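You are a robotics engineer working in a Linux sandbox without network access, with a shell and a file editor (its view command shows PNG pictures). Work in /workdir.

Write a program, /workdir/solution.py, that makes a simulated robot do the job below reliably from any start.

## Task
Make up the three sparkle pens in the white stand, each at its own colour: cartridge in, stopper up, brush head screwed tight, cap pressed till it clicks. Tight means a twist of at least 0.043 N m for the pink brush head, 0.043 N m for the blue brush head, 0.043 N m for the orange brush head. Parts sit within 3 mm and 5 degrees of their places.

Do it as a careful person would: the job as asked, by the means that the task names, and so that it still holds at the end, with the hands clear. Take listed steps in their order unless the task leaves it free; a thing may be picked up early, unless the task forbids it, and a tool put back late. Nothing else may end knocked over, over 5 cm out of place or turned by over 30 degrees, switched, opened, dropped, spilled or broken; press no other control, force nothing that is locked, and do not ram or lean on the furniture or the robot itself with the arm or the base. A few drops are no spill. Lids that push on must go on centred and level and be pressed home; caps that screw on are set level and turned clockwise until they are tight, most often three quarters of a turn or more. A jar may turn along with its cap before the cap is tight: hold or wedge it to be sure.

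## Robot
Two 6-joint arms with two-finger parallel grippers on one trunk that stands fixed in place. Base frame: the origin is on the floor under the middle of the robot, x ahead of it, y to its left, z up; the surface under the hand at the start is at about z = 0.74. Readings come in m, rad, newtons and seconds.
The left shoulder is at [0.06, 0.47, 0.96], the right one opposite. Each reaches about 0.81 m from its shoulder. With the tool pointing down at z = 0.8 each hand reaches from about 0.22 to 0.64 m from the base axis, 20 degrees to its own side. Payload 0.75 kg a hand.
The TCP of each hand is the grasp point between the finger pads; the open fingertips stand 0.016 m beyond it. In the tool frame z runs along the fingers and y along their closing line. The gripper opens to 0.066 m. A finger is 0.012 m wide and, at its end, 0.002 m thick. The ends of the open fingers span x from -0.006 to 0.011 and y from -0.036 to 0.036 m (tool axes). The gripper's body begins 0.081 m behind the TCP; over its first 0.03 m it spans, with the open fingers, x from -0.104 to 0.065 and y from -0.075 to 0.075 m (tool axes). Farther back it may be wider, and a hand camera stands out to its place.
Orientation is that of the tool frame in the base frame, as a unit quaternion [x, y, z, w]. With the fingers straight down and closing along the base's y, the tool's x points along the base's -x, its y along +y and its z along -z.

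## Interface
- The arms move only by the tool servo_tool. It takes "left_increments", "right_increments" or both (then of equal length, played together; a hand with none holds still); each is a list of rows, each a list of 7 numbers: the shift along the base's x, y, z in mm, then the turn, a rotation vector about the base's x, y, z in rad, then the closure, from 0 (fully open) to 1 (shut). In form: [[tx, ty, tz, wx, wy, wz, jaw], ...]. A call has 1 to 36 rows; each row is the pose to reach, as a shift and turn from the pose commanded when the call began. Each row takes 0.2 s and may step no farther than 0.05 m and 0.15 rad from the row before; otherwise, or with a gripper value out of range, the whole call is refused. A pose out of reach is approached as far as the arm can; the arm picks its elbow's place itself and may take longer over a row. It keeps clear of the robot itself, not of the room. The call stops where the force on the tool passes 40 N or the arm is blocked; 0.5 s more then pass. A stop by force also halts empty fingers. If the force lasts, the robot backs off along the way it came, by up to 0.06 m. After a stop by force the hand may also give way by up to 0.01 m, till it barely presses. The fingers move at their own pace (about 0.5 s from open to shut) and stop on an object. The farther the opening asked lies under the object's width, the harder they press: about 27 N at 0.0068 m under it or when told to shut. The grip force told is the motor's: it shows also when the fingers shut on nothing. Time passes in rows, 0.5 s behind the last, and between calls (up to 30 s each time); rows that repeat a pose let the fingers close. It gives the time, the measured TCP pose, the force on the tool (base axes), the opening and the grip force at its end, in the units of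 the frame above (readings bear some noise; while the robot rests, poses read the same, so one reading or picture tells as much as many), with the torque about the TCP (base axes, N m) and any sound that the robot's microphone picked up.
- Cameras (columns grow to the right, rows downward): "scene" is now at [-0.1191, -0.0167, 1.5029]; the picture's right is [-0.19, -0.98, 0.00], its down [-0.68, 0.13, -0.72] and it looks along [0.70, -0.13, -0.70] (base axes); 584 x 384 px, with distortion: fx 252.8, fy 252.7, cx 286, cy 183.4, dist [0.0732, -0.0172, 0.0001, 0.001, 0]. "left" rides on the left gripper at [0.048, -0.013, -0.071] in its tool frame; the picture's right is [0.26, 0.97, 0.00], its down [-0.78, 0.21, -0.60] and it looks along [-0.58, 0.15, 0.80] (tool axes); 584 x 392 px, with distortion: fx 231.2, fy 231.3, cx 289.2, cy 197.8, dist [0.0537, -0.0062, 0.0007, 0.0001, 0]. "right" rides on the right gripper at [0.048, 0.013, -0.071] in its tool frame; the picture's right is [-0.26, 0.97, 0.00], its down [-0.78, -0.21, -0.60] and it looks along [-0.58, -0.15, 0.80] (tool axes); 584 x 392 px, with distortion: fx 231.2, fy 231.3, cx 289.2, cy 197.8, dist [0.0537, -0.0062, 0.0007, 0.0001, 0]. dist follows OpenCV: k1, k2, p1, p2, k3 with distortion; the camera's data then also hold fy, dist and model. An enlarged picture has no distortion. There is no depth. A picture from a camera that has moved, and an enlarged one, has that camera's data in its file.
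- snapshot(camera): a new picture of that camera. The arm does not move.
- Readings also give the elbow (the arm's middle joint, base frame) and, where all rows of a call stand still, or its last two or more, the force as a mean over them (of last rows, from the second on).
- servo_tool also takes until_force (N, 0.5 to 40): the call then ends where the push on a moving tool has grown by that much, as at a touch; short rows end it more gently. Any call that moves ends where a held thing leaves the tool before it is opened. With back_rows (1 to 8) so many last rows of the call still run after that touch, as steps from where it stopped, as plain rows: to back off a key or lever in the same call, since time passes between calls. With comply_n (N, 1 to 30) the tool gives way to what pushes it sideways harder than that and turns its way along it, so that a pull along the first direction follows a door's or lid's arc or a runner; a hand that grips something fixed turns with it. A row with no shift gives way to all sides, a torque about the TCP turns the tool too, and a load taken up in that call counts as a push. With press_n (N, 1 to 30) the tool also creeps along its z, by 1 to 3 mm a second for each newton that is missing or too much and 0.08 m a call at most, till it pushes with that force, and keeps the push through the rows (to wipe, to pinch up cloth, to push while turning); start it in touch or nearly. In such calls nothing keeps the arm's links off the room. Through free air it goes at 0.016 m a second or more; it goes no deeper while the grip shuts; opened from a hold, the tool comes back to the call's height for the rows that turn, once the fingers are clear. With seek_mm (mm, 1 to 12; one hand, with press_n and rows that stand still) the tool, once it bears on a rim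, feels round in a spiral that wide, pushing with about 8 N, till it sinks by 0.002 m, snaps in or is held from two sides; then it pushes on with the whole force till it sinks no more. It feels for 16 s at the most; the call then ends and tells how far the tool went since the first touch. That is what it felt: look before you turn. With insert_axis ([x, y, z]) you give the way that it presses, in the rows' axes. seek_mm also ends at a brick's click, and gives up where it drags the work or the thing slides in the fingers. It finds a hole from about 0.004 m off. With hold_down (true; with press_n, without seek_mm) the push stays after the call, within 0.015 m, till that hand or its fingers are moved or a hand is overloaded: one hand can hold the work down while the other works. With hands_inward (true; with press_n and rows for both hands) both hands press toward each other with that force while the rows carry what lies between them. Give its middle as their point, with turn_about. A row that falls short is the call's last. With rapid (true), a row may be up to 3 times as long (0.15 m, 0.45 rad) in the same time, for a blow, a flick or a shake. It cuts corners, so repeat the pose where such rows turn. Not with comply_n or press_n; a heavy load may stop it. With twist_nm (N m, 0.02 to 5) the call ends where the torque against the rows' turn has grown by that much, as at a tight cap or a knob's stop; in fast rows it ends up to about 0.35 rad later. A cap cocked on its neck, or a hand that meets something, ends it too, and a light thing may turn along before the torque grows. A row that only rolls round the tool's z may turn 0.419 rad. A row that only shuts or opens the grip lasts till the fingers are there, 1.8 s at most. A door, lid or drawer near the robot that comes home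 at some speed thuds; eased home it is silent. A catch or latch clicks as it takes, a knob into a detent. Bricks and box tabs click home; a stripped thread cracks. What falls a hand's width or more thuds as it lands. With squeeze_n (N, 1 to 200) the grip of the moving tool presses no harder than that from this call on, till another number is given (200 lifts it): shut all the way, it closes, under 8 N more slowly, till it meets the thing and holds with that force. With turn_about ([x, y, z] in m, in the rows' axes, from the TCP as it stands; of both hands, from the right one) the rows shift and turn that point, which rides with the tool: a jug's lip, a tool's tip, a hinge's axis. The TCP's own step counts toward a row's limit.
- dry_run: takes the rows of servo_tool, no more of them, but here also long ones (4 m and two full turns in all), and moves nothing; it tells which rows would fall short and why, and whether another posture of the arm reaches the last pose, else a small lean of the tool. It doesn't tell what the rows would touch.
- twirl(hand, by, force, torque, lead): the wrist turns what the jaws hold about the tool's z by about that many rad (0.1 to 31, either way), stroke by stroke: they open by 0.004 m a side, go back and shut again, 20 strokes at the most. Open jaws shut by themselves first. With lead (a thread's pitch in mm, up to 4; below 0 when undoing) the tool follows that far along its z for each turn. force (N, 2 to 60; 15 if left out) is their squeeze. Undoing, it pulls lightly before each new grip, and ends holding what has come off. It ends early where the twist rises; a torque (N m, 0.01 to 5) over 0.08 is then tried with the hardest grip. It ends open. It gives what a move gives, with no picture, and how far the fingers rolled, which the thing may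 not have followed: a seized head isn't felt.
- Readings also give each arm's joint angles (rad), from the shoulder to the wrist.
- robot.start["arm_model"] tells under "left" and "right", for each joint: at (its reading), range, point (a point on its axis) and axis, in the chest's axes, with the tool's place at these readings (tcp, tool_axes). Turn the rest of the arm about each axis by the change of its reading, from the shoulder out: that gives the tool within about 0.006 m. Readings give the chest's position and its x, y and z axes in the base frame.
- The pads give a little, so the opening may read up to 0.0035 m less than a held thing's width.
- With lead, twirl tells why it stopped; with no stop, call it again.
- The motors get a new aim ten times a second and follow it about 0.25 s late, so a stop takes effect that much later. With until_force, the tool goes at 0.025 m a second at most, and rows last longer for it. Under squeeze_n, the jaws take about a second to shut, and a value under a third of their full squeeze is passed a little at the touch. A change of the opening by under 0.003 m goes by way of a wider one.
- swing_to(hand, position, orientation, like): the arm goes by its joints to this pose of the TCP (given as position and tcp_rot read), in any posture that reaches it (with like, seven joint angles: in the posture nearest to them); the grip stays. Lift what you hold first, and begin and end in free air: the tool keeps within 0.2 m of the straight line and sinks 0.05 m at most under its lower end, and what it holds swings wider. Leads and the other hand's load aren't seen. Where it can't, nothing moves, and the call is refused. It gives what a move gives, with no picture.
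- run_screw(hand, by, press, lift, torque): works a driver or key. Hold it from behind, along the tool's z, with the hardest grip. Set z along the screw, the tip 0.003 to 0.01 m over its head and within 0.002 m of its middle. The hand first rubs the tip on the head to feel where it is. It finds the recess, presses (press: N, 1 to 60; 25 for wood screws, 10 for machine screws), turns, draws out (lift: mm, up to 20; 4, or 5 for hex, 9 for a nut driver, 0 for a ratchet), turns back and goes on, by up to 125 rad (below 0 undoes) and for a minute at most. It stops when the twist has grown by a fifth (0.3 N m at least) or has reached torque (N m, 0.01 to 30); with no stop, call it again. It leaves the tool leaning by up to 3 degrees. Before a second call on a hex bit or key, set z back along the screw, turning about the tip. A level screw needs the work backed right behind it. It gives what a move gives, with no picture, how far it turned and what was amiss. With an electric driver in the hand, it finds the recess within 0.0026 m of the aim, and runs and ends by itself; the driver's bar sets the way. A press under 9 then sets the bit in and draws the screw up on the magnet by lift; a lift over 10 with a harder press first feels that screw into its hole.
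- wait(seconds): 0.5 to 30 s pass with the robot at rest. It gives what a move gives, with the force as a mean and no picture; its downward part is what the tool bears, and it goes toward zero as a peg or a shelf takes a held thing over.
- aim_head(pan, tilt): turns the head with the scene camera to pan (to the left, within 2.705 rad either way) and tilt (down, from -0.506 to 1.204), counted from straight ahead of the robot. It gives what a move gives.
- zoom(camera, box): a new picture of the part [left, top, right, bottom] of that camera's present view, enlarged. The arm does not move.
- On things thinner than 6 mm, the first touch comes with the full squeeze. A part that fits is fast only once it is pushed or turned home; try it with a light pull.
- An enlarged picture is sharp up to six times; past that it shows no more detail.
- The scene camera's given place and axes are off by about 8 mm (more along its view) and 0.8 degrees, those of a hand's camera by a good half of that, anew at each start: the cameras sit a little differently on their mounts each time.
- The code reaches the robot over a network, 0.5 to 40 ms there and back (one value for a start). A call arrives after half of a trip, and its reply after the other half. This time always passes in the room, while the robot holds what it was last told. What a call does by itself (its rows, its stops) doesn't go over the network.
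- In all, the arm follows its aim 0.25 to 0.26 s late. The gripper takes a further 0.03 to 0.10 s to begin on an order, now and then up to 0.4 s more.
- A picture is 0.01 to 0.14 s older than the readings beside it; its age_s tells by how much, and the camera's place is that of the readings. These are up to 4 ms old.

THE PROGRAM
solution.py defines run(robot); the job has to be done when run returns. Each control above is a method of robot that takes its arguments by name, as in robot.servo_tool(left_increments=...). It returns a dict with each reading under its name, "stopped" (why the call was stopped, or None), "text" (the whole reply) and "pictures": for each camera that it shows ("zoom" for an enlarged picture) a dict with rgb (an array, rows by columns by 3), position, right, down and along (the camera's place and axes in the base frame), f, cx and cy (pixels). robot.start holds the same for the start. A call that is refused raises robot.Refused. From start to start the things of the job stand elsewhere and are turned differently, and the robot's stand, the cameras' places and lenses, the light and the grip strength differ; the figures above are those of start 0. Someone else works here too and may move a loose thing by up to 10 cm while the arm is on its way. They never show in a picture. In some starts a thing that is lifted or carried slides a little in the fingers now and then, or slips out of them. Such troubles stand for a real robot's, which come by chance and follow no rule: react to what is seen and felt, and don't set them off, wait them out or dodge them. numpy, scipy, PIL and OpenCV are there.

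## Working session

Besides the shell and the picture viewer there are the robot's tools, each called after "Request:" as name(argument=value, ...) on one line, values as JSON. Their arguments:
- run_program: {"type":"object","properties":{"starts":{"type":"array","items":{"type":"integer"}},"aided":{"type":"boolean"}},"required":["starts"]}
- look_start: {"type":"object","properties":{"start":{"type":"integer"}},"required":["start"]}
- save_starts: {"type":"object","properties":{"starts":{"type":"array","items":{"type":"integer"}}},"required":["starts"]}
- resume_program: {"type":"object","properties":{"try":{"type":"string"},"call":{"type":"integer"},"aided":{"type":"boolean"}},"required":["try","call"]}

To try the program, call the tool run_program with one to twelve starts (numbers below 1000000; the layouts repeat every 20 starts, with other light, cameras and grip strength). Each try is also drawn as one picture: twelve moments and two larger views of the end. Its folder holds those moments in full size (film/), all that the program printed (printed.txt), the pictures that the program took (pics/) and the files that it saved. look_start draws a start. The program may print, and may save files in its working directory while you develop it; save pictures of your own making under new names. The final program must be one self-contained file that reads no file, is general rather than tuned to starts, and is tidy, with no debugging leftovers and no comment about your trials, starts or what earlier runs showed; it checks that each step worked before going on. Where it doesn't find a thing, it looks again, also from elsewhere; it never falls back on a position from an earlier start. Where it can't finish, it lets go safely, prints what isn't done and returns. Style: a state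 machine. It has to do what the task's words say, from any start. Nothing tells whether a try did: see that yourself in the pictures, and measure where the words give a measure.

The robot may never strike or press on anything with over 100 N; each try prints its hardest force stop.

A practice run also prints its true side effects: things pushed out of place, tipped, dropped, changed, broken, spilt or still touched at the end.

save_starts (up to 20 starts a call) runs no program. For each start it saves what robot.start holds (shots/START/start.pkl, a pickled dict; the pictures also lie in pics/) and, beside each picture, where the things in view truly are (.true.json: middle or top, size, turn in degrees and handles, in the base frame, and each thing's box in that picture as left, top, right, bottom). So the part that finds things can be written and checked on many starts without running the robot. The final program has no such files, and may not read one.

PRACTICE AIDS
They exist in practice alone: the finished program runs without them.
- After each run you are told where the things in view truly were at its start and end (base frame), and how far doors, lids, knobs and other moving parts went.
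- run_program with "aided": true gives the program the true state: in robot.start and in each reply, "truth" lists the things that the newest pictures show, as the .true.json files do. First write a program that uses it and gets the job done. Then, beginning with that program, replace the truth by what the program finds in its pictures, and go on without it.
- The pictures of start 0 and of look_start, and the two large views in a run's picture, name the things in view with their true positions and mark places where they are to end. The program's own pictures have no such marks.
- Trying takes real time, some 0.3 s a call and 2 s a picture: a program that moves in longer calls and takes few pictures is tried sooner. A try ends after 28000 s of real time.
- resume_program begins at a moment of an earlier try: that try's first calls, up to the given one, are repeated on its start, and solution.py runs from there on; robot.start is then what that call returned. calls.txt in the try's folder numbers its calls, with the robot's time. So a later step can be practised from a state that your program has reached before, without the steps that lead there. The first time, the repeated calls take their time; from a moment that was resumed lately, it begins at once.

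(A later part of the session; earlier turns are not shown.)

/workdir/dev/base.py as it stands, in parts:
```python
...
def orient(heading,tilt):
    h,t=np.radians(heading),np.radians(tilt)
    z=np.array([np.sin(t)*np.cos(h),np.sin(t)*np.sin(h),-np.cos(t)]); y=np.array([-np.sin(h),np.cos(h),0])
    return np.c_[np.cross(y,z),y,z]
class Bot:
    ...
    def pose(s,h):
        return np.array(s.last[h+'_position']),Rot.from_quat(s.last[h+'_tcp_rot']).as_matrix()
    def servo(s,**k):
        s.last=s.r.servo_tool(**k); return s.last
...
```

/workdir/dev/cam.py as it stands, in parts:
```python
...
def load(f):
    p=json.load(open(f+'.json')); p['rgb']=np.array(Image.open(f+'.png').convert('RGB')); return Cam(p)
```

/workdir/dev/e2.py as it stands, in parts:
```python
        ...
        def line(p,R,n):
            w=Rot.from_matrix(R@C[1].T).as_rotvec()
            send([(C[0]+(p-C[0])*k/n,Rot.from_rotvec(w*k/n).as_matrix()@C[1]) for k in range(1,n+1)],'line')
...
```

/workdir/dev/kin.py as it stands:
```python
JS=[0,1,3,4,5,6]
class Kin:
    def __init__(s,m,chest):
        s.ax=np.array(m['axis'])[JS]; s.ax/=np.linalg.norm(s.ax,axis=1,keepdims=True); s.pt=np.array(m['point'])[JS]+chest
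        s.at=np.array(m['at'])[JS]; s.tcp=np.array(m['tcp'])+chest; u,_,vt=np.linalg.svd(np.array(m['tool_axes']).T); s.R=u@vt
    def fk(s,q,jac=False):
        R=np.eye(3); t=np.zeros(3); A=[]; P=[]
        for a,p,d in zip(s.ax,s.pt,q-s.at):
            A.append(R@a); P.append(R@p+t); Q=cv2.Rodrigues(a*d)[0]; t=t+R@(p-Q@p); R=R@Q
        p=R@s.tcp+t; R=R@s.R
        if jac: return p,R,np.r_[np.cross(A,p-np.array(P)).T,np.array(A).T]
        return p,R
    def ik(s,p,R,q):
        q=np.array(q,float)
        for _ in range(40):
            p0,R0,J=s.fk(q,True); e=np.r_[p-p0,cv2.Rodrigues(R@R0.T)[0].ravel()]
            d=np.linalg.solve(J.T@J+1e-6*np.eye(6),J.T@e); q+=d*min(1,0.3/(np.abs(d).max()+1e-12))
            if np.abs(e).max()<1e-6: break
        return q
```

```bash
cd /workdir; cat > t5.py <<'E'
import pickle,numpy as np,sys
exec(open('dev/base.py').read()); exec(open('dev/kin.py').read())
np.set_printoptions(suppress=True,precision=2,linewidth=220,floatmode='fixed')
L=pickle.load(open(sys.argv[1],'rb')); S=pickle.load(open('shots/2/start.pkl','rb'))
for h in('left','right'):
    K=Kin(S['arm_model'][h],np.array([0,0,0.96])); R0=Rot.from_quat(S[h+'_tcp_rot']).as_matrix(); dR=R0.T@orient(0,0)
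    R=[r for r in L if r[0]==h][:-1]; A=[];B=[];Q=[]
    print(R[0][5],S[h+'_position'],S[h+'_force'])
    for r in R:
        pc,Rc=K.fk(r[3]); qc=K.ik(pc,Rc@dR,r[3]); J=K.fk(r[5],True)[2]
        A.append(qc-r[5]); B.append(J.T@r[8]); Q.append(r[5])
    A=np.array(A)*1000;B=np.array(B); Q=np.array(Q)*1000
    for j in range(6):
        k,c=np.polyfit(A[:,j],B[:,j],1); print(h,j,'kp %.1f'%(k*1000),'offset mrad %.1f'%(-c/k),'res %.3f'%np.std(B[:,j]-k*A[:,j]-c),'tau range',np.percentile(B[:,j],[8,92]),'lag range',np.percentile(A[:,j],[8,92]))
    if h=='right':
        for i in range(0,len(A),2): print(R[i][1],A[i].round(0),B[i],(Q[i]-Q[0]).astype(int))
E
python3 t5.py runs/005_start2/log.pkl
```

```text
[ 0.71  0.26  1.83  0.19  0.37 -0.23] [0.3185, 0.1552, 1.0339] [0.9, 0.7, 0.2]
left 0 kp -38.8 offset mrad 0.0 res 0.303 tau range [-0.55  0.48] lag range [-6.51  7.80]
left 1 kp -96.7 offset mrad -4.1 res 0.418 tau range [-1.06  1.95] lag range [-21.20   5.68]
left 2 kp -146.0 offset mrad 5.1 res 0.547 tau range [-1.04  1.31] lag range [-2.41 10.94]
left 3 kp -3.3 offset mrad 4.0 res 0.072 tau range [-0.10  0.11] lag range [-6.89 13.78]
left 4 kp -50.5 offset mrad -27.6 res 0.252 tau range [-0.49  0.44] lag range [-33.23 -21.81]
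left 5 kp -0.7 offset mrad -2.5 res 0.047 tau range [-0.07  0.05] lag range [-11.82   6.85]
[ 0.70  0.26  1.82  0.21  0.38 -0.26] [0.2595, -0.1278, 1.081] [1.0, 0.1, 0.7]
right 0 kp -45.1 offset mrad 2.4 res 0.330 tau range [-0.56  0.57] lag range [-4.91  7.55]
right 1 kp -121.4 offset mrad -3.8 res 0.402 tau range [-1.15  1.81] lag range [-18.17   5.76]
right 2 kp -109.0 offset mrad 0.8 res 0.549 tau range [-1.24  1.38] lag range [-9.65  9.95]
right 3 kp -4.0 offset mrad 3.7 res 0.062 tau range [-0.08  0.10] lag range [-5.52 12.61]
right 4 kp -55.1 offset mrad -26.3 res 0.312 tau range [-0.51  0.53] lag range [-31.44 -21.19]
right 5 kp 0.5 offset mrad 14.0 res 0.041 tau range [-0.07  0.04] lag range [-6.04  9.71]
line [  1.00   2.00  15.00   4.00 -35.00  -1.00] [ 0.11 -0.79 -0.88  0.05 -0.28  0.01] [0 0 0 0 0 0]
wait [  1.00   1.00  11.00  -1.00 -28.00   5.00] [ 0.21 -1.06 -1.25  0.10 -0.42  0.04] [ 0  1  4  5 -7 -6]
wait [  2.00   1.00  10.00  -1.00 -28.00   5.00] [ 0.24 -0.78 -0.76  0.09 -0.22  0.04] [-1  1  5  5 -7 -6]
wait [  2.00  -1.00   6.00  -1.00 -26.00   5.00] [-0.09 -0.40 -0.26 -0.02 -0.04 -0.01] [-1  3  9  5 -9 -6]
sweep [  6.00   3.00   8.00  10.00 -23.00   2.00] [-0.22 -1.01 -1.08 -0.07 -0.45 -0.07] [-1  3 11  0 -5  8]
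sweep [  6.00   6.00   7.00  11.00 -27.00  -2.00] [ 0.20 -0.48 -0.34 -0.01 -0.13 -0.05] [ 4  3 16  5  7 22]
sweep [  5.00   5.00   7.00  17.00 -21.00  -5.00] [-0.21 -1.04 -0.64 -0.11 -0.20 -0.10] [ 9  8 21  5  9 35]
sweep [  9.00   5.00   7.00  -7.00 -26.00  10.00] [ 0.18 -1.56 -1.33  0.10 -0.43  0.03] [ 9 12 25 35 21 29]
sweep [  9.00   6.00   3.00  -1.00 -20.00   9.00] [-0.01 -1.08 -0.90 -0.02 -0.33 -0.05] [13 15 33 35 23 40]
sweep [ 10.00   6.00   3.00  -4.00 -24.00  10.00] [ 0.21 -0.92 -0.72  0.04 -0.24 -0.02] [16 19 37 45 35 49]
sweep [  7.00   5.00   5.00  -0.00 -16.00  10.00] [-0.71 -0.59 -0.69 -0.16 -0.31 -0.08] [23 24 40 47 35 59]
sweep [  5.00   2.00   5.00   7.00 -25.00  -6.00] [ 0.10 -0.35 -0.14  0.05  0.06  0.01] [25 27 40 40 44 75]
sweep [  1.00  -2.00   0.00   5.00 -24.00  -2.00] [-0.02 -0.23 -0.66  0.06 -0.26  0.03] [25 27 40 36 35 61]
sweep [ -3.00  -6.00  -4.00   3.00 -28.00  -1.00] [ 0.08  0.78  0.78 -0.05  0.24 -0.03] [25 27 40 31 31 50]
sweep [ -2.00 -10.00  -7.00  -5.00 -29.00   1.00] [ 0.28  1.29  1.72 -0.01  0.67  0.04] [20 27 39 33 24 38]
sweep [ -2.00 -13.00  -5.00  -6.00 -31.00   6.00] [0.02 1.87 1.69 0.06 0.52 0.11] [16 26 33 28 19 24]
sweep [ -3.00 -15.00 -10.00   6.00 -25.00  -1.00] [ 0.04  1.73  0.92 -0.01  0.29  0.01] [13 24 33 10  5 21]
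sweep [ -6.00 -14.00 -11.00   3.00 -23.00  -4.00] [-0.12  1.63  0.80 -0.12  0.23 -0.07] [11 20 30  7 -5 14]
sweep [ -5.00 -18.00 -10.00   3.00 -25.00   1.00] [0.44 1.55 1.06 0.09 0.43 0.06] [  6  20  25   1 -10  -2]
sweep [ -5.00 -16.00 -14.00  -3.00 -26.00   2.00] [0.83 1.71 1.31 0.11 0.54 0.05] [  2  14  25   1 -17 -13]
sweep [ -4.00 -18.00  -6.00   4.00 -32.00   2.00] [ 1.03  1.30  0.73  0.10  0.31 -0.01] [ -3  12  12 -11 -19 -23]
sweep [ -3.00 -18.00  -7.00  -6.00 -28.00  11.00] [0.59 1.91 1.41 0.05 0.54 0.02] [ -8   8   9  -7 -30 -42]
sweep [ -3.00 -15.00  -6.00  -0.00 -24.00   4.00] [ 0.23  0.88  0.00 -0.01 -0.01 -0.03] [-12   1   4 -18 -42 -46]
sweep [ -4.00 -19.00  -4.00  -1.00 -32.00   3.00] [ 0.05  2.30  1.75 -0.01  0.52  0.03] [-15   1  -2 -23 -42 -56]
sweep [ -4.00 -18.00  -6.00  -6.00 -27.00  10.00] [-0.00  2.08  1.29 -0.06  0.43 -0.02] [-19  -4  -5 -23 -54 -74]
sweep [ -3.00 -17.00  -6.00  -4.00 -31.00   7.00] [0.29 1.56 1.31 0.02 0.45 0.02] [-24  -9  -9 -30 -58 -81]
sweep [ -3.00 -17.00  -1.00  15.00 -24.00  -7.00] [-0.16  1.04  0.01 -0.08 -0.17 -0.05] [-24  -9 -14 -49 -65 -67]
sweep [  1.00 -13.00   3.00   3.00 -23.00   1.00] [ 0.71  0.56 -0.89  0.11 -0.50  0.01] [-24  -9 -14 -32 -58 -65]
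sweep [  5.00  -9.00   8.00   4.00 -23.00   3.00] [-0.08 -0.13 -0.45  0.02 -0.26  0.02] [-24  -9 -14 -28 -51 -56]
sweep [  4.00  -5.00  10.00  14.00 -24.00  -3.00] [-0.12 -0.51 -1.24  0.00 -0.57 -0.01] [-19  -9 -12 -32 -42 -39]
sweep [  8.00  -1.00   9.00   7.00 -25.00   4.00] [ 0.23 -0.86 -1.19 -0.01 -0.53 -0.07] [-19  -9  -7 -20 -33 -35]
sweep [  7.00   3.00   6.00  -5.00 -23.00   9.00] [ 0.06 -0.90 -0.21  0.01 -0.04  0.00] [-14  -9   0  -2 -28 -30]
sweep [  7.00   4.00   9.00   9.00 -22.00   3.00] [-0.46 -0.89 -0.74 -0.07 -0.30 -0.04] [-10  -6   2 -11 -21 -14]
sweep [  6.00   4.00  10.00  11.00 -23.00  -4.00] [-0.18 -0.77 -0.98 -0.00 -0.37 -0.01] [ -5  -2   5  -7 -12   3]
hold [  4.00   2.00   8.00  11.00 -23.00  -4.00] [-0.11 -1.18 -0.99 -0.02 -0.32 -0.03] [ -3   0   7  -7 -12   3]
wait [  4.00   2.00   8.00  11.00 -23.00  -4.00] [-0.71 -1.07 -1.01 -0.07 -0.38 -0.01] [ -3   0   7  -7 -12   3]
wait [  4.00   2.00   6.00  11.00 -23.00  -6.00] [-0.37 -0.83 -0.72 -0.02 -0.23 -0.00] [ -3   0   9  -7 -12   5]
```

```bash
cd /workdir; cat > dev/arm.py <<'E'
def rotm(v): return cv2.Rodrigues(np.asarray(v,float))[0]
def rotv(R): return Rot.from_matrix(R).as_rotvec()
class Arm:
    def __init__(s,b,h):
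        s.b=b; s.h=h; s.K=Kin(b.r.start['arm_model'][h],np.array(b.r.start['chest position'])); s.C=b.pose(h); s.jaw=0
        s.x=np.c_[np.zeros(6),np.array([6.5,12,7.5,9,5,8])*1e-3]
        s.P=np.array([np.diag([1e-4,(0.2*d)**2]) for d in s.x[:,1]]); s.log=[]
    def q(s): return s.K.ik(*s.b.pose(s.h),np.array(s.b.last[s.h+'_joint angles'])[JS])
    def send(s,qs,**k):
        P=[s.K.fk(q) for q in qs]
        rows=[[*map(float,(p-s.C[0])*1000),*map(float,rotv(R@s.C[1].T)),s.jaw] for p,R in P]
        r=s.b.servo(**{s.h+'_increments':rows},**k); s.C=P[-1]; return r
    def learn(s,q0,q1,peak,sg):
        d=q1-q0
        for j in range(6):
            s.P[j][0,0]+=(0.02*np.abs(d).max())**2+(2e-4)**2
            if sg[j]==0: continue
            H=np.array([1,sg[j]]); e=peak[j]-q1[j]-H@s.x[j]
            if d[j]*sg[j]>(3e-4 if j<3 else 15e-4) or e*sg[j]>0:
                G=s.P[j]@H/(H@s.P[j]@H+(6e-4 if j<3 else 15e-4)**2); s.x[j]+=G*e; s.P[j]-=np.outer(G,H@s.P[j])
    def step(s,p,R,dwell=2,unload=True):
        p0,R0=s.b.pose(s.h); q0=s.q(); w=rotv(R@R0.T); far=np.linalg.norm(w)>0.012 or np.linalg.norm(p-p0)>0.004
        if far:
            n=int(max(np.linalg.norm(p-p0)/0.025,np.linalg.norm(w)/0.1))+1; Q=[q0]
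            for k in range(1,n+1): Q.append(s.K.ik(p0+(p-p0)*k/n,rotm(w*k/n)@R0,Q[-1]))
        else:
            J=s.K.fk(q0,True)[2]; Q=[q0,q0+np.r_[np.linalg.solve(J[:3,:3],p-p0),0,0,0]]
        rows=[]
        for a,b in zip(Q,Q[1:]):
            sg=np.sign(b-a)*(np.abs(b-a)>2e-4); rows.append(b+s.x[:,0]+sg*s.x[:,1])
        peak=rows[-1]; rows+=[peak]*dwell
        if unload: rows.append(Q[-1]+s.x[:,0])
        s.send(rows); q1=s.q()
        s.log.append(dict(t=s.b.last['clock'],rows=rows,q0=q0,q1=q1,want=Q[-1],x=s.x.copy(),sg=sg,err=s.b.pose(s.h)[0]-p,p=s.b.pose(s.h)[0]))
        s.learn(Q[-2] if len(Q)>2 else q0,q1,peak,sg)
E
cat > dev/e3.py <<'E'
np.set_printoptions(suppress=True,precision=1,linewidth=220,floatmode='fixed')
def run(robot):
    b=Bot(robot); rng=np.random.default_rng(0); LOG={}
    for h,sg in(('left',1),('right',-1)):
        A=Arm(b,h)
        for base,R,dw in (([0.45,sg*0.12,0.93],orient(-45*sg,30),2),([0.47,-sg*0.02,0.93],orient(-55*sg,50),4)):
            for k in range(7):
                p=np.array(base)+rng.normal(size=3)*0.006; out=[]
                for it in range(5):
                    A.step(p,R,dw); out.append(str((b.pose(h)[0]-p)*1000))
                print(h,' '.join(out),np.degrees(rotv(b.pose(h)[1]@R.T)))
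            print(A.x.T*1000)
            for k in range(6):
                p=p-[0,0,0.005]; A.step(p,R,dw); print((b.pose(h)[0]-p)*1000,end=' ')
            print()
        A.step(np.array([0.33,sg*0.45,1.05]),orient(0,0)); LOG[h]=A.log
    pickle.dump(LOG,open('log.pkl','wb'))
E
cat dev/base.py dev/kin.py dev/arm.py dev/e3.py > solution.py
```

```text
(no output)
```

Request:
run_program(starts=[2], aided=true)

```text
start 2: the program ran to its end; ended at 267 s after 166 calls; force stops 0; side effects: none; picture: runs/006_start2/film.png
truly, at the start (base frame, m): pink pen barrel middle [0.52, 0.23, 0.797], turned -90.0 degrees; pink ink cartridge middle [0.39, 0.175, 0.793], turned -90.0 degrees; blue pen barrel middle [0.52, 0.175, 0.797], turned -76.0 degrees; blue ink cartridge middle [0.39, 0.285, 0.793], turned -90.0 degrees; orange pen barrel middle [0.52, 0.285, 0.797], turned -110.0 degrees; orange ink cartridge middle [0.39, 0.23, 0.793], turned -90.0 degrees; pink brush head middle [0.49, -0.23, 0.776], turned -117.0 degrees; pink brush cap middle [0.293, -0.209, 0.77], turned 95.0 degrees; blue brush head middle [0.52, -0.135, 0.776], turned -90.0 degrees; blue brush cap middle [0.382, -0.336, 0.77], turned -38.0 degrees; orange brush head middle [0.529, -0.172, 0.776], turned -13.0 degrees; orange brush cap middle [0.438, -0.138, 0.77], turned -19.0 degrees; black project board middle [0.45, 0.02, 0.756], turned -90.0 degrees; pen stand middle [0.49, 0.02, 0.767], turned -90.0 degrees
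truly, at the end (base frame, m): pink pen barrel middle [0.52, 0.23, 0.797], turned -90.0 degrees; pink ink cartridge middle [0.39, 0.175, 0.793], turned -90.0 degrees; blue pen barrel middle [0.52, 0.175, 0.797], turned -76.0 degrees; blue ink cartridge middle [0.39, 0.285, 0.793], turned -90.0 degrees; orange pen barrel middle [0.52, 0.285, 0.797], turned -110.0 degrees; orange ink cartridge middle [0.39, 0.23, 0.793], turned -90.0 degrees; pink brush head middle [0.49, -0.23, 0.776], turned -117.0 degrees; pink brush cap middle [0.293, -0.209, 0.77], turned 95.0 degrees; blue brush head middle [0.52, -0.135, 0.776], turned -90.0 degrees; blue brush cap middle [0.382, -0.336, 0.77], turned -38.0 degrees; orange brush head middle [0.529, -0.172, 0.776], turned -13.0 degrees; orange brush cap middle [0.438, -0.138, 0.77], turned -19.0 degrees; red mailer right inner wall middle [0.41, 0.522, 0.741], turned to 0.0 degrees (shut 90.0, open 0.0); red mailer right wall top middle [0.41, 0.554, 0.741], turned to 0.0 degrees (shut 90.0, open 0.0); address label middle [0.576, 0.46, 0.815], turned -90.0 degrees; red mailer right front ear middle [0.325, 0.595, 0.741], turned to -0.0 degrees (shut 90.0, open 0.0)
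truly, parts that move: red mailer right inner wall turns from 90 (shut) to 0 (open) degrees: 0 at the start, 0 to 0 on the way, 0 at the end; red mailer right wall top turns from 90 (shut) to 0 (open) degrees: 0 at the start, 0 to 0 on the way, 0 at the end; red mailer right front ear turns from 90 (shut) to 0 (open) degrees: -0 at the start, -0 to -0 on the way, -0 at the end
0] [-0.6  1.5 -1.4] [0.6 0.3 0.3] [-0.3  1.7 -2.4] [0.3 0.3 0.0]
left [0.3 0.3 0.1] [ 0.8  1.0 -0.0] [-0.3  0.6 -0.9] [-0.3  1.0 -1.1] [-0.4 -0.8  1.1] [-0.1 -0.2  0.1]
left [-1.2  2.0 -0.9] [ 0.7 -0.9  1.9] [1.5 1.4 0.4] [ 0.9 -0.5  1.6] [-1.5  0.1 -2.0] [ 0.6 -0.0 -0.0]
left [ 0.1 -0.3 -1.6] [ 0.1  0.3 -1.2] [0.8 0.2 2.9] [-0.6  1.6 -0.3] [ 0.2  0.5 -0.1] [0.5 0.1 0.4]
left [ 0.0  1.7 -1.1] [ 0.8  1.2 -2.0] [-0.1 -1.0 -0.3] [-0.4 -0.9 -0.5] [ 0.1 -1.0  0.2] [-0.2  0.0  0.4]
[[  7.8 -14.4  -7.5 -80.6  -9.7  82.9]
 [  5.1  13.2   6.5   3.3   2.6   4.0]]
[-1.4 -1.4  2.3] [ 1.4  2.4 -1.5] [ 1.5  2.1 -0.9] [ 0.7 -1.2  0.4] [-0.5 -0.2 -0.6] [-2.3 -0.1  0.1] 
right [-2.3 -4.0 -6.9] [-0.5  3.8  0.4] [-1.5  0.7  1.9] [ 0.9 -2.2 -1.6] [ 1.8 -2.1 -1.2] [-0.3 -0.4 -0.3]
right [0.1 2.1 1.2] [ 0.1 -0.4  1.4] [ 0.1 -0.7  1.2] [ 0.4 -0.1 -0.8] [ 0.3  0.1 -0.7] [ 0.1 -0.3 -0.6]
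right [-1.8 -0.9 -4.0] [ 0.2 -0.2  0.6] [0.3 0.0 0.8] [ 0.4 -0.2  0.6] [ 0.3 -0.7  0.2] [-0.4 -0.4  0.0]
right [1.6 1.9 3.7] [-0.9 -1.6 -0.9] [ 0.3 -0.7 -2.2] [0.2 0.0 0.1] [1.1 0.2 0.5] [-0.3 -0.5  0.3]
right [-1.3 -1.7 -0.8] [-0.4 -0.2 -1.5] [ 1.0 -0.2  0.3] [-0.5  0.9  2.7] [-0.3  0.3 -0.4] [-0.0 -0.0  0.2]
right [ 1.6 -2.1  0.3] [-1.7 -0.1 -1.8] [-1.5  0.4 -0.6] [-2.5  0.0 -1.7] [ 0.6 -0.2  1.5] [-0.1 -0.3  0.1]
right [-1.6  0.8  0.1] [ 1.3 -1.4 -2.6] [-0.2  0.3  1.3] [ 0.2 -0.7 -1.2] [0.8 0.3 0.2] [-0.3  0.3 -0.5]
[[ 10.4  -8.7  -2.7 -46.0 -10.6  47.3]
 [  5.2  12.2   5.1   4.4   6.1   5.0]]
[-0.1  0.0  0.2] [-0.3 -1.1  0.5] [ 1.1 -0.3  0.2] [-0.2  1.5  1.0] [0.6 0.0 0.7] [-1.2 -0.1 -0.4] 
right [-6.3  0.5 -6.2] [1.5 1.4 2.8] [1.1 0.9 1.4] [1.0 0.2 0.3] [-1.5 -1.0 -3.0] [-0.2  0.2  0.2]
right [-0.3 -0.7 -2.7] [1.1 0.8 1.9] [0.1 0.5 0.6] [ 1.1 -0.7  0.1] [-0.3  0.3 -0.1] [ 0.0  0.3 -0.7]
right [-1.7  1.2  1.7] [ 0.6 -0.9  1.3] [-0.2 -0.9 -2.4] [-0.8  0.2 -1.3] [-0.5  0.6 -0.3] [0.3 0.4 0.5]
right [ 2.8 -5.0 -4.1] [-0.8  3.2  1.5] [-0.0  2.1  1.3] [-1.0  2.2  1.0] [-1.5 -0.4 -1.3] [ 0.1  0.0 -0.0]
right [-1.1  2.6  2.4] [ 1.3 -1.5 -0.8] [ 1.1 -0.4  0.9] [-0.7 -0.2 -0.5] [-2.3 -0.0 -1.6] [-0.3  0.2  0.3]
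right [-0.6 -0.6 -0.7] [1.1 0.2 2.4] [-0.4  0.2  0.2] [-0.2  1.4 -0.5] [2.1 0.2 0.8] [ 0.2 -0.6 -0.2]
right [1.3 0.7 1.4] [-1.5 -0.4  0.3] [-0.8 -0.1 -1.2] [ 0.1  0.2 -0.2] [ 1.3 -0.9  0.1] [ 0.0 -0.4 -0.0]
[[  10.7  -11.3   -9.8 -100.1  -12.3  102.3]
 [   5.0   12.5    5.7    3.9    5.4    4.3]]
[0.1 0.3 0.2] [-0.0 -0.1  0.7] [-0.7  0.5 -0.2] [-0.4  1.3  1.4] [-1.1 -0.2 -0.9] [-0.5  0.8  1.0]
```

```bash
cd /workdir; cat $(ls -d runs/* | tail -1)/printed.txt
```

```text
left [-1.6  1.5 -6.8] [-0.3 -1.5  0.8] [-0.8 -0.2 -0.4] [-0.2  1.2 -0.7] [ 0.3  1.3 -1.4] [ 0.9 -0.2 -0.3]
left [-0.1  0.3  0.4] [0.3 0.2 0.6] [0.1 0.4 0.4] [-0.0  0.8  0.4] [-0.3  0.5 -0.8] [ 0.7 -0.1 -0.7]
left [ 1.6  1.7 -0.4] [-1.8 -1.7 -0.5] [-0.2 -1.6  1.0] [-0.2  0.5 -0.3] [-0.6  0.2  0.1] [-0.1  0.3 -0.2]
left [ 0.5 -1.9  0.9] [-1.8  1.3 -1.5] [-1.4  1.8 -1.4] [-1.1  1.4 -0.2] [ 1.0  0.8 -0.1] [0.5 0.1 0.2]
left [-0.2  0.5 -0.2] [ 0.1 -0.1  0.8] [-0.3  0.2 -0.2] [-1.2  0.4 -0.6] [-0.6  0.0  0.7] [ 0.2  0.6 -0.2]
left [ 0.6  2.3 -1.3] [1.4 0.1 1.0] [ 0.3 -0.9  1.3] [-0.8  0.1 -1.8] [-1.6 -1.1 -1.1] [ 0.1  0.2 -0.3]
left [-0.8  0.7 -1.8] [ 0.2 -0.6  2.1] [-0.3  0.5  0.6] [-0.2  0.4  0.7] [ 0.1  0.3 -0.6] [ 0.6  0.3 -0.0]
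[[  8.1  -8.1  -4.5 -41.0  -6.3  39.8]
 [  4.9  12.7   6.9   2.6   3.6   4.9]]
[-0.3 -0.7  0.2] [-0.7  0.7 -1.3] [-0.5 -0.6 -0.2] [-1.3  0.2 -1.0] [-0.1 -0.8  0.4] [-0.1 -1.2  0.8] 
left [-2.5  0.3 -3.5] [ 0.5 -3.1  4.0] [-0.1  1.6 -3.2] [ 0.7 -0.2 -0.1] [-0.6 -0.6  0.3] [-0.2  0.0 -0.4]
left [-1.5 -1.3 -3.5] [ 0.3  0.6 -0.9] [-0.2  0.2  0.3] [-1.2  0.5 -0.6] [-1.1  0.1  1.1] [ 0.4  0.4 -0.7]
left [-0.4 -1.5 -0.0] [-0.3  0.2 -0.0] [-0.6  1.5 -1.4] [0.6 0.3 0.3] [-0.3  1.7 -2.4] [0.3 0.3 0.0]
left [0.3 0.3 0.1] [ 0.8  1.0 -0.0] [-0.3  0.6 -0.9] [-0.3  1.0 -1.1] [-0.4 -0.8  1.1] [-0.1 -0.2  0.1]
left [-1.2  2.0 -0.9] [ 0.7 -0.9  1.9] [1.5 1.4 0.4] [ 0.9 -0.5  1.6] [-1.5  0.1 -2.0] [ 0.6 -0.0 -0.0]
left [ 0.1 -0.3 -1.6] [ 0.1  0.3 -1.2] [0.8 0.2 2.9] [-0.6  1.6 -0.3] [ 0.2  0.5 -0.1] [0.5 0.1 0.4]
left [ 0.0  1.7 -1.1] [ 0.8  1.2 -2.0] [-0.1 -1.0 -0.3] [-0.4 -0.9 -0.5] [ 0.1 -1.0  0.2] [-0.2  0.0  0.4]
[[  7.8 -14.4  -7.5 -80.6  -9.7  82.9]
 [  5.1  13.2   6.5   3.3   2.6   4.0]]
[-1.4 -1.4  2.3] [ 1.4  2.4 -1.5] [ 1.5  2.1 -0.9] [ 0.7 -1.2  0.4] [-0.5 -0.2 -0.6] [-2.3 -0.1  0.1] 
right [-2.3 -4.0 -6.9] [-0.5  3.8  0.4] [-1.5  0.7  1.9] [ 0.9 -2.2 -1.6] [ 1.8 -2.1 -1.2] [-0.3 -0.4 -0.3]
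right [0.1 2.1 1.2] [ 0.1 -0.4  1.4] [ 0.1 -0.7  1.2] [ 0.4 -0.1 -0.8] [ 0.3  0.1 -0.7] [ 0.1 -0.3 -0.6]
right [-1.8 -0.9 -4.0] [ 0.2 -0.2  0.6] [0.3 0.0 0.8] [ 0.4 -0.2  0.6] [ 0.3 -0.7  0.2] [-0.4 -0.4  0.0]
right [1.6 1.9 3.7] [-0.9 -1.6 -0.9] [ 0.3 -0.7 -2.2] [0.2 0.0 0.1] [1.1 0.2 0.5] [-0.3 -0.5  0.3]
right [-1.3 -1.7 -0.8] [-0.4 -0.2 -1.5] [ 1.0 -0.2  0.3] [-0.5  0.9  2.7] [-0.3  0.3 -0.4] [-0.0 -0.0  0.2]
right [ 1.6 -2.1  0.3] [-1.7 -0.1 -1.8] [-1.5  0.4 -0.6] [-2.5  0.0 -1.7] [ 0.6 -0.2  1.5] [-0.1 -0.3  0.1]
right [-1.6  0.8  0.1] [ 1.3 -1.4 -2.6] [-0.2  0.3  1.3] [ 0.2 -0.7 -1.2] [0.8 0.3 0.2] [-0.3  0.3 -0.5]
[[ 10.4  -8.7  -2.7 -46.0 -10.6  47.3]
 [  5.2  12.2   5.1   4.4   6.1   5.0]]
[-0.1  0.0  0.2] [-0.3 -1.1  0.5] [ 1.1 -0.3  0.2] [-0.2  1.5  1.0] [0.6 0.0 0.7] [-1.2 -0.1 -0.4] 
right [-6.3  0.5 -6.2] [1.5 1.4 2.8] [1.1 0.9 1.4] [1.0 0.2 0.3] [-1.5 -1.0 -3.0] [-0.2  0.2  0.2]
right [-0.3 -0.7 -2.7] [1.1 0.8 1.9] [0.1 0.5 0.6] [ 1.1 -0.7  0.1] [-0.3  0.3 -0.1] [ 0.0  0.3 -0.7]
right [-1.7  1.2  1.7] [ 0.6 -0.9  1.3] [-0.2 -0.9 -2.4] [-0.8  0.2 -1.3] [-0.5  0.6 -0.3] [0.3 0.4 0.5]
right [ 2.8 -5.0 -4.1] [-0.8  3.2  1.5] [-0.0  2.1  1.3] [-1.0  2.2  1.0] [-1.5 -0.4 -1.3] [ 0.1  0.0 -0.0]
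right [-1.1  2.6  2.4] [ 1.3 -1.5 -0.8] [ 1.1 -0.4  0.9] [-0.7 -0.2 -0.5] [-2.3 -0.0 -1.6] [-0.3  0.2  0.3]
right [-0.6 -0.6 -0.7] [1.1 0.2 2.4] [-0.4  0.2  0.2] [-0.2  1.4 -0.5] [2.1 0.2 0.8] [ 0.2 -0.6 -0.2]
right [1.3 0.7 1.4] [-1.5 -0.4  0.3] [-0.8 -0.1 -1.2] [ 0.1  0.2 -0.2] [ 1.3 -0.9  0.1] [ 0.0 -0.4 -0.0]
[[  10.7  -11.3   -9.8 -100.1  -12.3  102.3]
 [   5.0   12.5    5.7    3.9    5.4    4.3]]
[0.1 0.3 0.2] [-0.0 -0.1  0.7] [-0.7  0.5 -0.2] [-0.4  1.3  1.4] [-1.1 -0.2 -0.9] [-0.5  0.8  1.0] 
```

```bash
cd /workdir; cat > t6.py <<'E'
import pickle,numpy as np,sys
np.set_printoptions(suppress=True,precision=1,linewidth=220,floatmode='fixed')
L=pickle.load(open(sys.argv[1],'rb'))['left']
q00=L[0]['q1']
for r in L[:45]:
    peak=r['rows'][-2]
    print(len(r['rows']),'want',((r['want']-r['q0'])*1000),'got',((r['q1']-r['q0'])*1000),'peaklag',((peak-r['q1'])*1000)[:3],'q',(r['q1']-q00)[:3]*1000)
E
python3 t6.py runs/006_start2/log.pkl
```

```text
13 want [-164.5  140.4  232.2   55.7 -914.2 -983.5] got [ -175.2   150.1   236.8   101.2  -909.7 -1027.0] peaklag [4.2 2.3 2.9] q [0.0 0.0 0.0]
4 want [ 10.7  -9.7  -4.6 -45.6  -4.4  43.5] got [ 15.1  -8.6  -8.8 -54.2  -2.5  55.3] peaklag [ 12.4 -21.8  -7.8] q [15.1 -8.6 -8.8]
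4 want [-2.5 -0.6  2.9  0.0  0.0  0.0] got [-0.9 -0.3  3.0 -1.4  2.2 -4.6] peaklag [  1.8 -22.1   3.4] q [14.1 -8.9 -5.9]
4 want [-1.2  0.2 -1.5  0.0  0.0  0.0] got [-1.9  0.3 -0.7 -4.1  3.9  1.6] peaklag [  2.7 -10.0  -8.6] q [12.3 -8.5 -6.6]
4 want [ 1.5  0.9 -3.2  0.0  0.0  0.0] got [ 0.3  1.7  0.1 -4.6 -2.2 -3.3] peaklag [ 13.8   1.4 -11.5] q [12.6 -6.9 -6.5]
4 want [ 2.6  3.9 -2.5 15.2 -8.5  1.2] got [ 0.7  3.9 -5.2 21.5 -1.9 -4.6] peaklag [15.1  1.6 -6.8] q [ 13.3  -3.0 -11.8]
4 want [ 0.3  1.7 -1.2  0.0  0.0  0.0] got [-0.5  0.0 -0.0  0.6 -2.0 -3.6] peaklag [15.0  3.2 -9.4] q [ 12.9  -2.9 -11.8]
4 want [0.6 1.1 0.1 0.0 0.0 0.0] got [ 0.6 -0.3  0.8 -2.8  0.2  0.5] peaklag [14.6  3.7 -3.2] q [ 13.5  -3.2 -11.0]
4 want [ 0.7  1.5 -0.9  0.0  0.0  0.0] got [ 0.3  0.2 -1.4 -3.7  4.2 -1.8] peaklag [14.9  4.1 -8.2] q [ 13.8  -3.1 -12.4]
4 want [ 1.1  2.4 -2.2  0.0  0.0  0.0] got [ 2.2  1.9  0.8 -5.9 -1.7  1.2] peaklag [ 13.6   3.6 -11.5] q [ 15.9  -1.1 -11.5]
4 want [-27.6   5.7  14.1  29.8 -24.8 -34.1] got [-31.1   7.1  12.7  25.5 -23.2 -33.0] peaklag [6.7 2.0 4.3] q [-15.2   6.0   1.2]
4 want [ 4.4 -1.0  0.4  0.0  0.0  0.0] got [ 9.1 -0.2  0.1 -0.2  1.9 -6.4] peaklag [ 11.3 -22.5   4.2] q [-6.1  5.8  1.2]
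4 want [-5.6 -1.1  1.3  4.5 -3.5  5.4] got [-3.7 -2.5  2.3  8.4 -9.8  0.7] peaklag [  2.2 -20.8   3.0] q [-9.8  3.2  3.6]
4 want [-2.6 -0.1  2.9  0.0  0.0  0.0] got [-4.3 -0.0  2.8  5.3  3.4 -5.0] peaklag [ 4.9 -9.6  3.8] q [-14.1   3.2   6.3]
4 want [ 0.5  0.7 -1.8  0.0  0.0  0.0] got [ 0.4  0.6 -3.8  1.7  7.2 -2.2] peaklag [13.6  2.7 -7.0] q [-13.7   3.8   2.5]
4 want [ 42.7 -21.5  18.4 -45.9  -2.4  75.8] got [ 45.5 -19.9  14.7 -49.1  -5.8  75.0] peaklag [ 10.8 -23.1   7.8] q [ 31.7 -16.1  17.2]
4 want [-2.0 -2.5  5.7  0.0  0.0  0.0] got [-1.7 -4.1 11.1  0.3  3.9 -1.1] peaklag [  1.3 -21.3   1.9] q [ 30.1 -20.2  28.3]
4 want [-0.4  2.6 -7.7  0.0  0.0  0.0] got [-1.2 -0.2 -0.2 -0.2  0.7  1.6] peaklag [  2.2   4.9 -15.2] q [ 28.9 -20.3  28.1]
4 want [ 0.8  2.9 -7.9  0.0  0.0  0.0] got [ 1.6 -0.7 -2.8 -6.5  2.0  7.9] peaklag [ 10.4   7.2 -16.8] q [ 30.5 -21.1  25.3]
4 want [ 0.6  4.1 -6.4  0.0  0.0  0.0] got [ -1.4   6.7 -11.8  -2.2   7.8   2.9] peaklag [13.0  2.5 -8.4] q [ 29.1 -14.3  13.5]
4 want [  5.9 -11.2  48.0   8.4 -43.9  -3.3] got [  5.0 -13.4  53.1  11.3 -49.3  -5.4] peaklag [ 12.7 -19.0  -2.5] q [ 34.0 -27.7  66.6]
4 want [ 0.4  0.9 -1.8  0.0  0.0  0.0] got [ 0.1  0.5 -4.7  1.3  4.6 -4.4] peaklag [ 12.8   5.9 -12.5] q [ 34.2 -27.1  61.9]
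4 want [-0.1  1.4  0.1  0.0  0.0  0.0] got [ 0.0  2.2 -2.0 -0.0  5.8  0.1] peaklag [ 7.7  5.0 -5.0] q [ 34.2 -24.9  59.9]
4 want [-0.2  0.5 -1.4  0.0  0.0  0.0] got [-0.6  0.2 -0.7  6.6  5.9 -4.2] peaklag [  8.3   5.8 -14.5] q [ 33.5 -24.7  59.2]
4 want [-1.1  1.7 -4.1  0.0  0.0  0.0] got [-0.3  0.2 -5.2 -0.1  5.0 -0.0] peaklag [  2.2   7.1 -13.1] q [ 33.3 -24.5  54.1]
4 want [-10.2  15.9 -39.4  -2.0  14.5  -6.1] got [-14.4  16.3 -37.1  -1.4  16.8  -6.2] peaklag [  6.7   5.6 -16.0] q [18.9 -8.2 16.9]
4 want [ 4.0  0.1 -3.6  0.0  0.0  0.0] got [ 3.7  0.0 -5.7 -7.2 -2.3  7.7] peaklag [ 15.2  -6.7 -13.2] q [22.7 -8.1 11.2]
4 want [ 1.9 -0.5  3.4  0.0  0.0  0.0] got [ 3.3 -0.6 -0.3 -2.0  1.4 -4.6] peaklag [ 13.7 -19.2   2.9] q [25.9 -8.8 10.9]
4 want [-0.9  0.5  2.8  0.0  0.0  0.0] got [ 0.1  3.4  2.6 -0.8  3.4 -2.3] peaklag [4.0 2.9 1.1] q [26.1 -5.4 13.5]
4 want [-3.0 -3.3  1.2  9.5 -4.9 -0.7] got [-0.5 -1.6  1.5 14.6 -3.2 -6.4] peaklag [  2.2 -21.8   0.7] q [25.6 -7.0 15.0]
4 want [-30.1  -6.4   3.0  18.3   1.3 -37.3] got [-29.4  -3.6   1.8  13.8   8.8 -30.9] peaklag [  2.9 -23.8   2.1] q [ -3.8 -10.6  16.8]
4 want [ 0.1 -1.1 -3.5  0.0  0.0  0.0] got [ 0.5 -2.9 -7.4  0.4  4.0 -2.1] peaklag [  7.7 -20.8  -8.5] q [ -3.3 -13.5   9.4]
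4 want [-0.5  2.9  1.5  0.0  0.0  0.0] got [-0.3  0.7  2.5 -3.3  1.8 -0.1] peaklag [2.9 5.3 2.2] q [ -3.6 -12.8  11.9]
4 want [ 0.5  2.6 -2.2  0.0  0.0  0.0] got [ 0.0  0.3 -0.8 -0.1  0.5  0.1] peaklag [ 13.2   6.4 -12.2] q [ -3.6 -12.5  11.1]
4 want [ 0.4  2.5 -1.7  0.0  0.0  0.0] got [ 0.3  3.6 -1.7 -2.4  0.5  1.8] peaklag [ 13.1   3.8 -11.3] q [-3.3 -8.9  9.4]
4 want [ -1.3   2.5  16.2  11.3 -28.9  -7.9] got [ -0.0   2.2  16.5  11.9 -30.7 -12.7] peaklag [2.0 4.8 2.1] q [-3.3 -6.7 25.9]
4 want [ -1.2   7.3   7.0   1.0 -12.6   3.0] got [ -0.5   7.3  11.1  -3.3 -14.2  10.1] peaklag [ 1.8  4.8 -1.9] q [-3.9  0.6 37.0]
4 want [ 0.3 10.3 -4.7  0.0  0.0  0.0] got [-0.1 10.7 -4.1  8.5 -0.9 -9.9] peaklag [ 12.4   4.4 -13.9] q [-4.0 11.3 32.9]
4 want [ -0.6   4.3  14.0  -0.9 -26.3  -1.1] got [  0.4   4.1  16.5   0.3 -24.4  -1.2] peaklag [ 1.4  4.7 -2.5] q [-3.6 15.4 49.4]
4 want [ -0.9   7.9   4.0   0.5 -16.1  -1.9] got [ -0.6   9.4  -0.6   4.2 -10.7 -11.5] peaklag [1.5 3.2 3.2] q [-4.3 24.8 48.8]
4 want [ -0.3   6.5  10.8  -1.9 -19.6   7.4] got [  0.9   7.8   5.2   0.0 -13.6   9.3] peaklag [0.4 2.7 6.3] q [-3.3 32.6 54.0]
12 want [ 135.1  236.1 -356.0  209.6 -217.4 -216.7] got [ 133.6  237.6 -350.9  245.8 -210.3 -255.4] peaklag [ 12.6   1.9 -15.7] q [ 130.3  270.2 -296.9]
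6 want [  1.5  -1.6  -5.0 -36.3  -7.1  38.7] got [  3.8  -0.1 -16.5 -33.3  -6.7  43.2] peaklag [ 10.1 -24.8  -3.7] q [ 134.1  270.1 -313.4]
6 want [-2.3 -1.4 11.5 -3.0 -0.4 -4.4] got [ -3.3  -1.2  22.3   1.3 -10.9 -10.3] peaklag [  1.7 -24.7  -3.5] q [ 130.8  268.9 -291.2]
6 want [ 1.5 -1.7 -5.0  0.0  0.0  0.0] got [ -0.6   0.1  -5.9  18.9  -2.2 -26.0] peaklag [ 13.3 -26.4 -11.5] q [ 130.2  269.1 -297.1]
```

```bash
cd /workdir; cat > t7.py <<'E'
import pickle,numpy as np,sys
exec(open('dev/base.py').read()); exec(open('dev/kin.py').read())
np.set_printoptions(suppress=True,precision=2,linewidth=220,floatmode='fixed')
L=pickle.load(open('runs/005_start2/log.pkl','rb')); S=pickle.load(open('shots/2/start.pkl','rb'))
for h in('left','right'):
    K=Kin(S['arm_model'][h],np.array([0,0,0.96]))
    R=[r for r in L if r[0]==h][:-1]; Q=np.array([r[5] for r in R])
    z=np.exp(2j*np.pi*Q/(2*np.pi/4096)).mean(0); print(h,np.abs(z),np.angle(z))
    D=np.array([r[4]-r[5] for r in R])*1000; print('ik-read',D.mean(0),D.std(0))
    E=np.array([K.fk(r[5])[0]-r[7] for r in R])*1000; print('fk-pos',E.mean(0),E.std(0))
    E=np.array([Rot.from_matrix(K.fk(r[5])[1]@K.fk(r[4])[1].T).as_rotvec() for r in R])*1000; print('fk-rot',E.mean(0),E.std(0))
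    print(sorted(set(Q[:,1].round(3).tolist())))
L=pickle.load(open('runs/004_start0/log.pkl','rb'))
for h in('left','right'):
    E=[];F=[];G=[]
    K=Kin(L['start']['arm_model'][h],np.array([0,0,0.96]))
    for rec in L['log']:
        if rec['tag']==h:
            p=rec['pics'][h]; Rc=np.c_[p['right'],p['down'],p['along']]; Rt=Rot.from_quat(rec[h+'_tcp_rot']).as_matrix()
            E.append(Rt.T@Rc); F.append(Rc.T@(np.array(rec[h+'_position'])-p['position'])); G.append(K.fk(np.array(rec[h+'_joint angles'])[JS])[1].T@Rc)
    for E in (E,G):
        E=Rot.from_matrix(E); print((E*E.mean().inv()).as_rotvec().std(0)*1000)
    print(np.mean(F,0)*1000,np.std(F,0)*1000)
E
python3 t7.py
```

```text
left [0.28 0.01 0.08 0.05 0.13 0.17] [ 0.20  1.35 -1.02 -3.07  2.23 -1.66]
ik-read [ 0.35  0.02  0.16 -1.67 -0.25  1.71] [0.78 0.66 1.01 3.31 1.49 3.68]
fk-pos [0.06 0.02 0.06] [0.27 0.29 0.36]
fk-rot [-0.34  0.22 -0.17] [0.98 1.13 1.16]
[0.258, 0.26, 0.262, 0.264, 0.265, 0.267, 0.269, 0.271, 0.272, 0.274, 0.276, 0.278, 0.281, 0.283, 0.284, 0.286, 0.288, 0.29, 0.291]
right [0.21 0.26 0.07 0.20 0.07 0.14] [-2.75  0.53 -1.67 -0.47  1.69 -1.67]
ik-read [-0.27  0.09 -0.18  0.15 -0.13 -0.52] [0.76 0.67 0.99 2.98 1.49 3.40]
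fk-pos [-0.14  0.06 -0.04] [0.27 0.27 0.34]
fk-rot [-0.02  0.33 -0.03] [0.81 1.26 1.06]
[0.255, 0.257, 0.258, 0.26, 0.262, 0.264, 0.265, 0.267, 0.269, 0.271, 0.272, 0.276, 0.278, 0.279, 0.283, 0.284, 0.288, 0.29, 0.291]
[1.05 0.82 0.72]
[0.81 1.05 0.95]
[ 0.80 -1.20 86.05] [0.30 0.31 0.45]
[1.26 0.88 1.02]
[1.07 0.89 0.94]
[-0.48 -1.83 85.50] [0.29 0.30 0.20]
```

```bash
cd /workdir; cat >> dev/kin.py <<'E'
    def fuse(s,r,h):
        q=np.array(r[h+'_joint angles'])[JS]; p,R,J=s.fk(q,True)
        e=np.r_[np.array(r[h+'_position'])-p,(Rot.from_quat(r[h+'_tcp_rot'])*Rot.from_matrix(R.T)).as_rotvec()]
        W=1/np.array([6e-5]*3+[8e-4]*3); A=J*W[:,None]
        return q+np.linalg.solve(A.T@A+np.eye(6)/6e-4**2,A.T@(e*W))
E
cat > dev/e4.py <<'E'
np.set_printoptions(suppress=True,precision=1,linewidth=220,floatmode='fixed')
def run(robot):
    b=Bot(robot); LOG=[]; h='left'
    A=Arm(b,h); A.step(np.array([0.45,0.12,0.93]),orient(-45,25)); A.step(np.array([0.45,0.12,0.93]),orient(-45,25))
    qc=A.K.ik(*A.C,A.q()); q0=A.K.fuse(b.last,h)
    for j,seq in ((2,list(range(0,60,2))+list(range(60,-20,-2))+list(range(-20,60,2))+[0]),(1,list(range(0,44,2))+list(range(44,-30,-2))+[0]),(0,list(range(0,40,2))+list(range(40,-10,-2))+[0])):
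        for a in seq:
            q=qc.copy(); q[j]+=a*1e-3; A.send([q]); d=(A.K.fuse(b.last,h)-q0)*1000
            LOG.append((j,a,d,b.last['clock'],b.last[h+'_force'],b.last[h+'_torque']))
    pickle.dump(LOG,open('log.pkl','wb'))
E
cat dev/base.py dev/kin.py dev/arm.py dev/e4.py > solution.py
```

```text
(no output)
```

Request:
run_program(starts=[2], aided=true)

```text
start 2: the program ran to its end; ended at 160 s after 219 calls; force stops 0; side effects: none; picture: runs/007_start2/film.png
truly, at the start (base frame, m): pink pen barrel middle [0.52, 0.23, 0.797], turned -90.0 degrees; pink ink cartridge middle [0.39, 0.175, 0.793], turned -90.0 degrees; blue pen barrel middle [0.52, 0.175, 0.797], turned -76.0 degrees; blue ink cartridge middle [0.39, 0.285, 0.793], turned -90.0 degrees; orange pen barrel middle [0.52, 0.285, 0.797], turned -110.0 degrees; orange ink cartridge middle [0.39, 0.23, 0.793], turned -90.0 degrees; pink brush head middle [0.49, -0.23, 0.776], turned -117.0 degrees; pink brush cap middle [0.293, -0.209, 0.77], turned 95.0 degrees; blue brush head middle [0.52, -0.135, 0.776], turned -90.0 degrees; blue brush cap middle [0.382, -0.336, 0.77], turned -38.0 degrees; orange brush head middle [0.529, -0.172, 0.776], turned -13.0 degrees; orange brush cap middle [0.438, -0.138, 0.77], turned -19.0 degrees; black project board middle [0.45, 0.02, 0.756], turned -90.0 degrees; pen stand middle [0.49, 0.02, 0.767], turned -90.0 degrees
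truly, at the end (base frame, m): pink pen barrel middle [0.52, 0.23, 0.797], turned -90.0 degrees; pink ink cartridge middle [0.39, 0.175, 0.793], turned -90.0 degrees; blue pen barrel middle [0.52, 0.175, 0.797], turned -76.0 degrees; blue ink cartridge middle [0.39, 0.285, 0.793], turned -90.0 degrees; orange pen barrel middle [0.52, 0.285, 0.797], turned -110.0 degrees; orange ink cartridge middle [0.39, 0.23, 0.793], turned -90.0 degrees; pink brush head middle [0.49, -0.23, 0.776], turned -117.0 degrees; pink brush cap middle [0.293, -0.209, 0.77], turned 95.0 degrees; blue brush head middle [0.52, -0.135, 0.776], turned -90.0 degrees; blue brush cap middle [0.382, -0.336, 0.77], turned -38.0 degrees; orange brush head middle [0.529, -0.172, 0.776], turned -13.0 degrees; orange brush cap middle [0.438, -0.138, 0.77], turned -19.0 degrees; pen stand middle [0.49, 0.02, 0.767], turned -90.0 degrees; black project board middle [0.45, 0.02, 0.756], turned -90.0 degrees; sparkle pen leaflet middle [0.752, -0.022, 0.873], turned -87.0 degrees; address label middle [0.576, 0.46, 0.815], turned -90.0 degrees
```

```bash
cd /workdir; cat > dev/plot.py <<'E'
import numpy as np, cv2
COL=[(200,0,0),(0,140,0),(0,0,220),(200,120,0),(150,0,150),(0,150,150),(0,0,0)]
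def plot(series,W=700,H=300,title='',lines=True):
    im=np.full((H,W,3),255,np.uint8); X=np.concatenate([s[0] for s in series]); Y=np.concatenate([s[1] for s in series])
    x0,x1,y0,y1=X.min(),X.max()+1e-9,Y.min(),Y.max()+1e-9
    f=lambda x,y:(int(50+(x-x0)/(x1-x0)*(W-60)),int(H-20-(y-y0)/(y1-y0)*(H-40)))
    for lo,hi,ax in((x0,x1,0),(y0,y1,1)):
        st=10**np.floor(np.log10((hi-lo)/2)); st*=[1,2,5][int((hi-lo)/st>8)+int((hi-lo)/st>16)]
        for v in np.arange(np.ceil(lo/st)*st,hi,st):
            a,b=(f(v,y0),f(v,y1)) if ax==0 else (f(x0,v),f(x1,v)); cv2.line(im,a,b,(225,225,225))
            cv2.putText(im,'%g'%round(v,6),(a[0]-8,H-5) if ax==0 else (2,a[1]+4),0,0.38,(0,0,0))
    for k,(x,y) in enumerate(series):
        P=[f(a,b) for a,b in zip(x,y)]
        for p in P: cv2.circle(im,p,2,COL[k%7],-1)
        if lines: cv2.polylines(im,[np.array(P)],False,COL[k%7])
    cv2.putText(im,title,(60,14),0,0.45,(0,0,0)); return im
def save(rows,f='v/a.png'): cv2.imwrite(f,np.vstack([np.hstack(r) for r in rows])[...,::-1])
E
cat > t8.py <<'E'
import sys,pickle,glob; sys.path.insert(0,'dev')
from plot import *
L=pickle.load(open(sorted(glob.glob('runs/*'))[-1]+'/log.pkl','rb')); rows=[]
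for j in(2,1,0):
    R=[r for r in L if r[0]==j][:-1]; a=np.array([r[1] for r in R]); d=np.array([r[2] for r in R])
    rows.append([plot([(d[:,j],a-d[:,j])],title='lag vs q%d'%j),plot([(np.arange(len(a)),d[:,k]) for k in range(6) if k!=j],title='others')])
save(rows)
E
python3 t8.py
```

```text
(no output)
```

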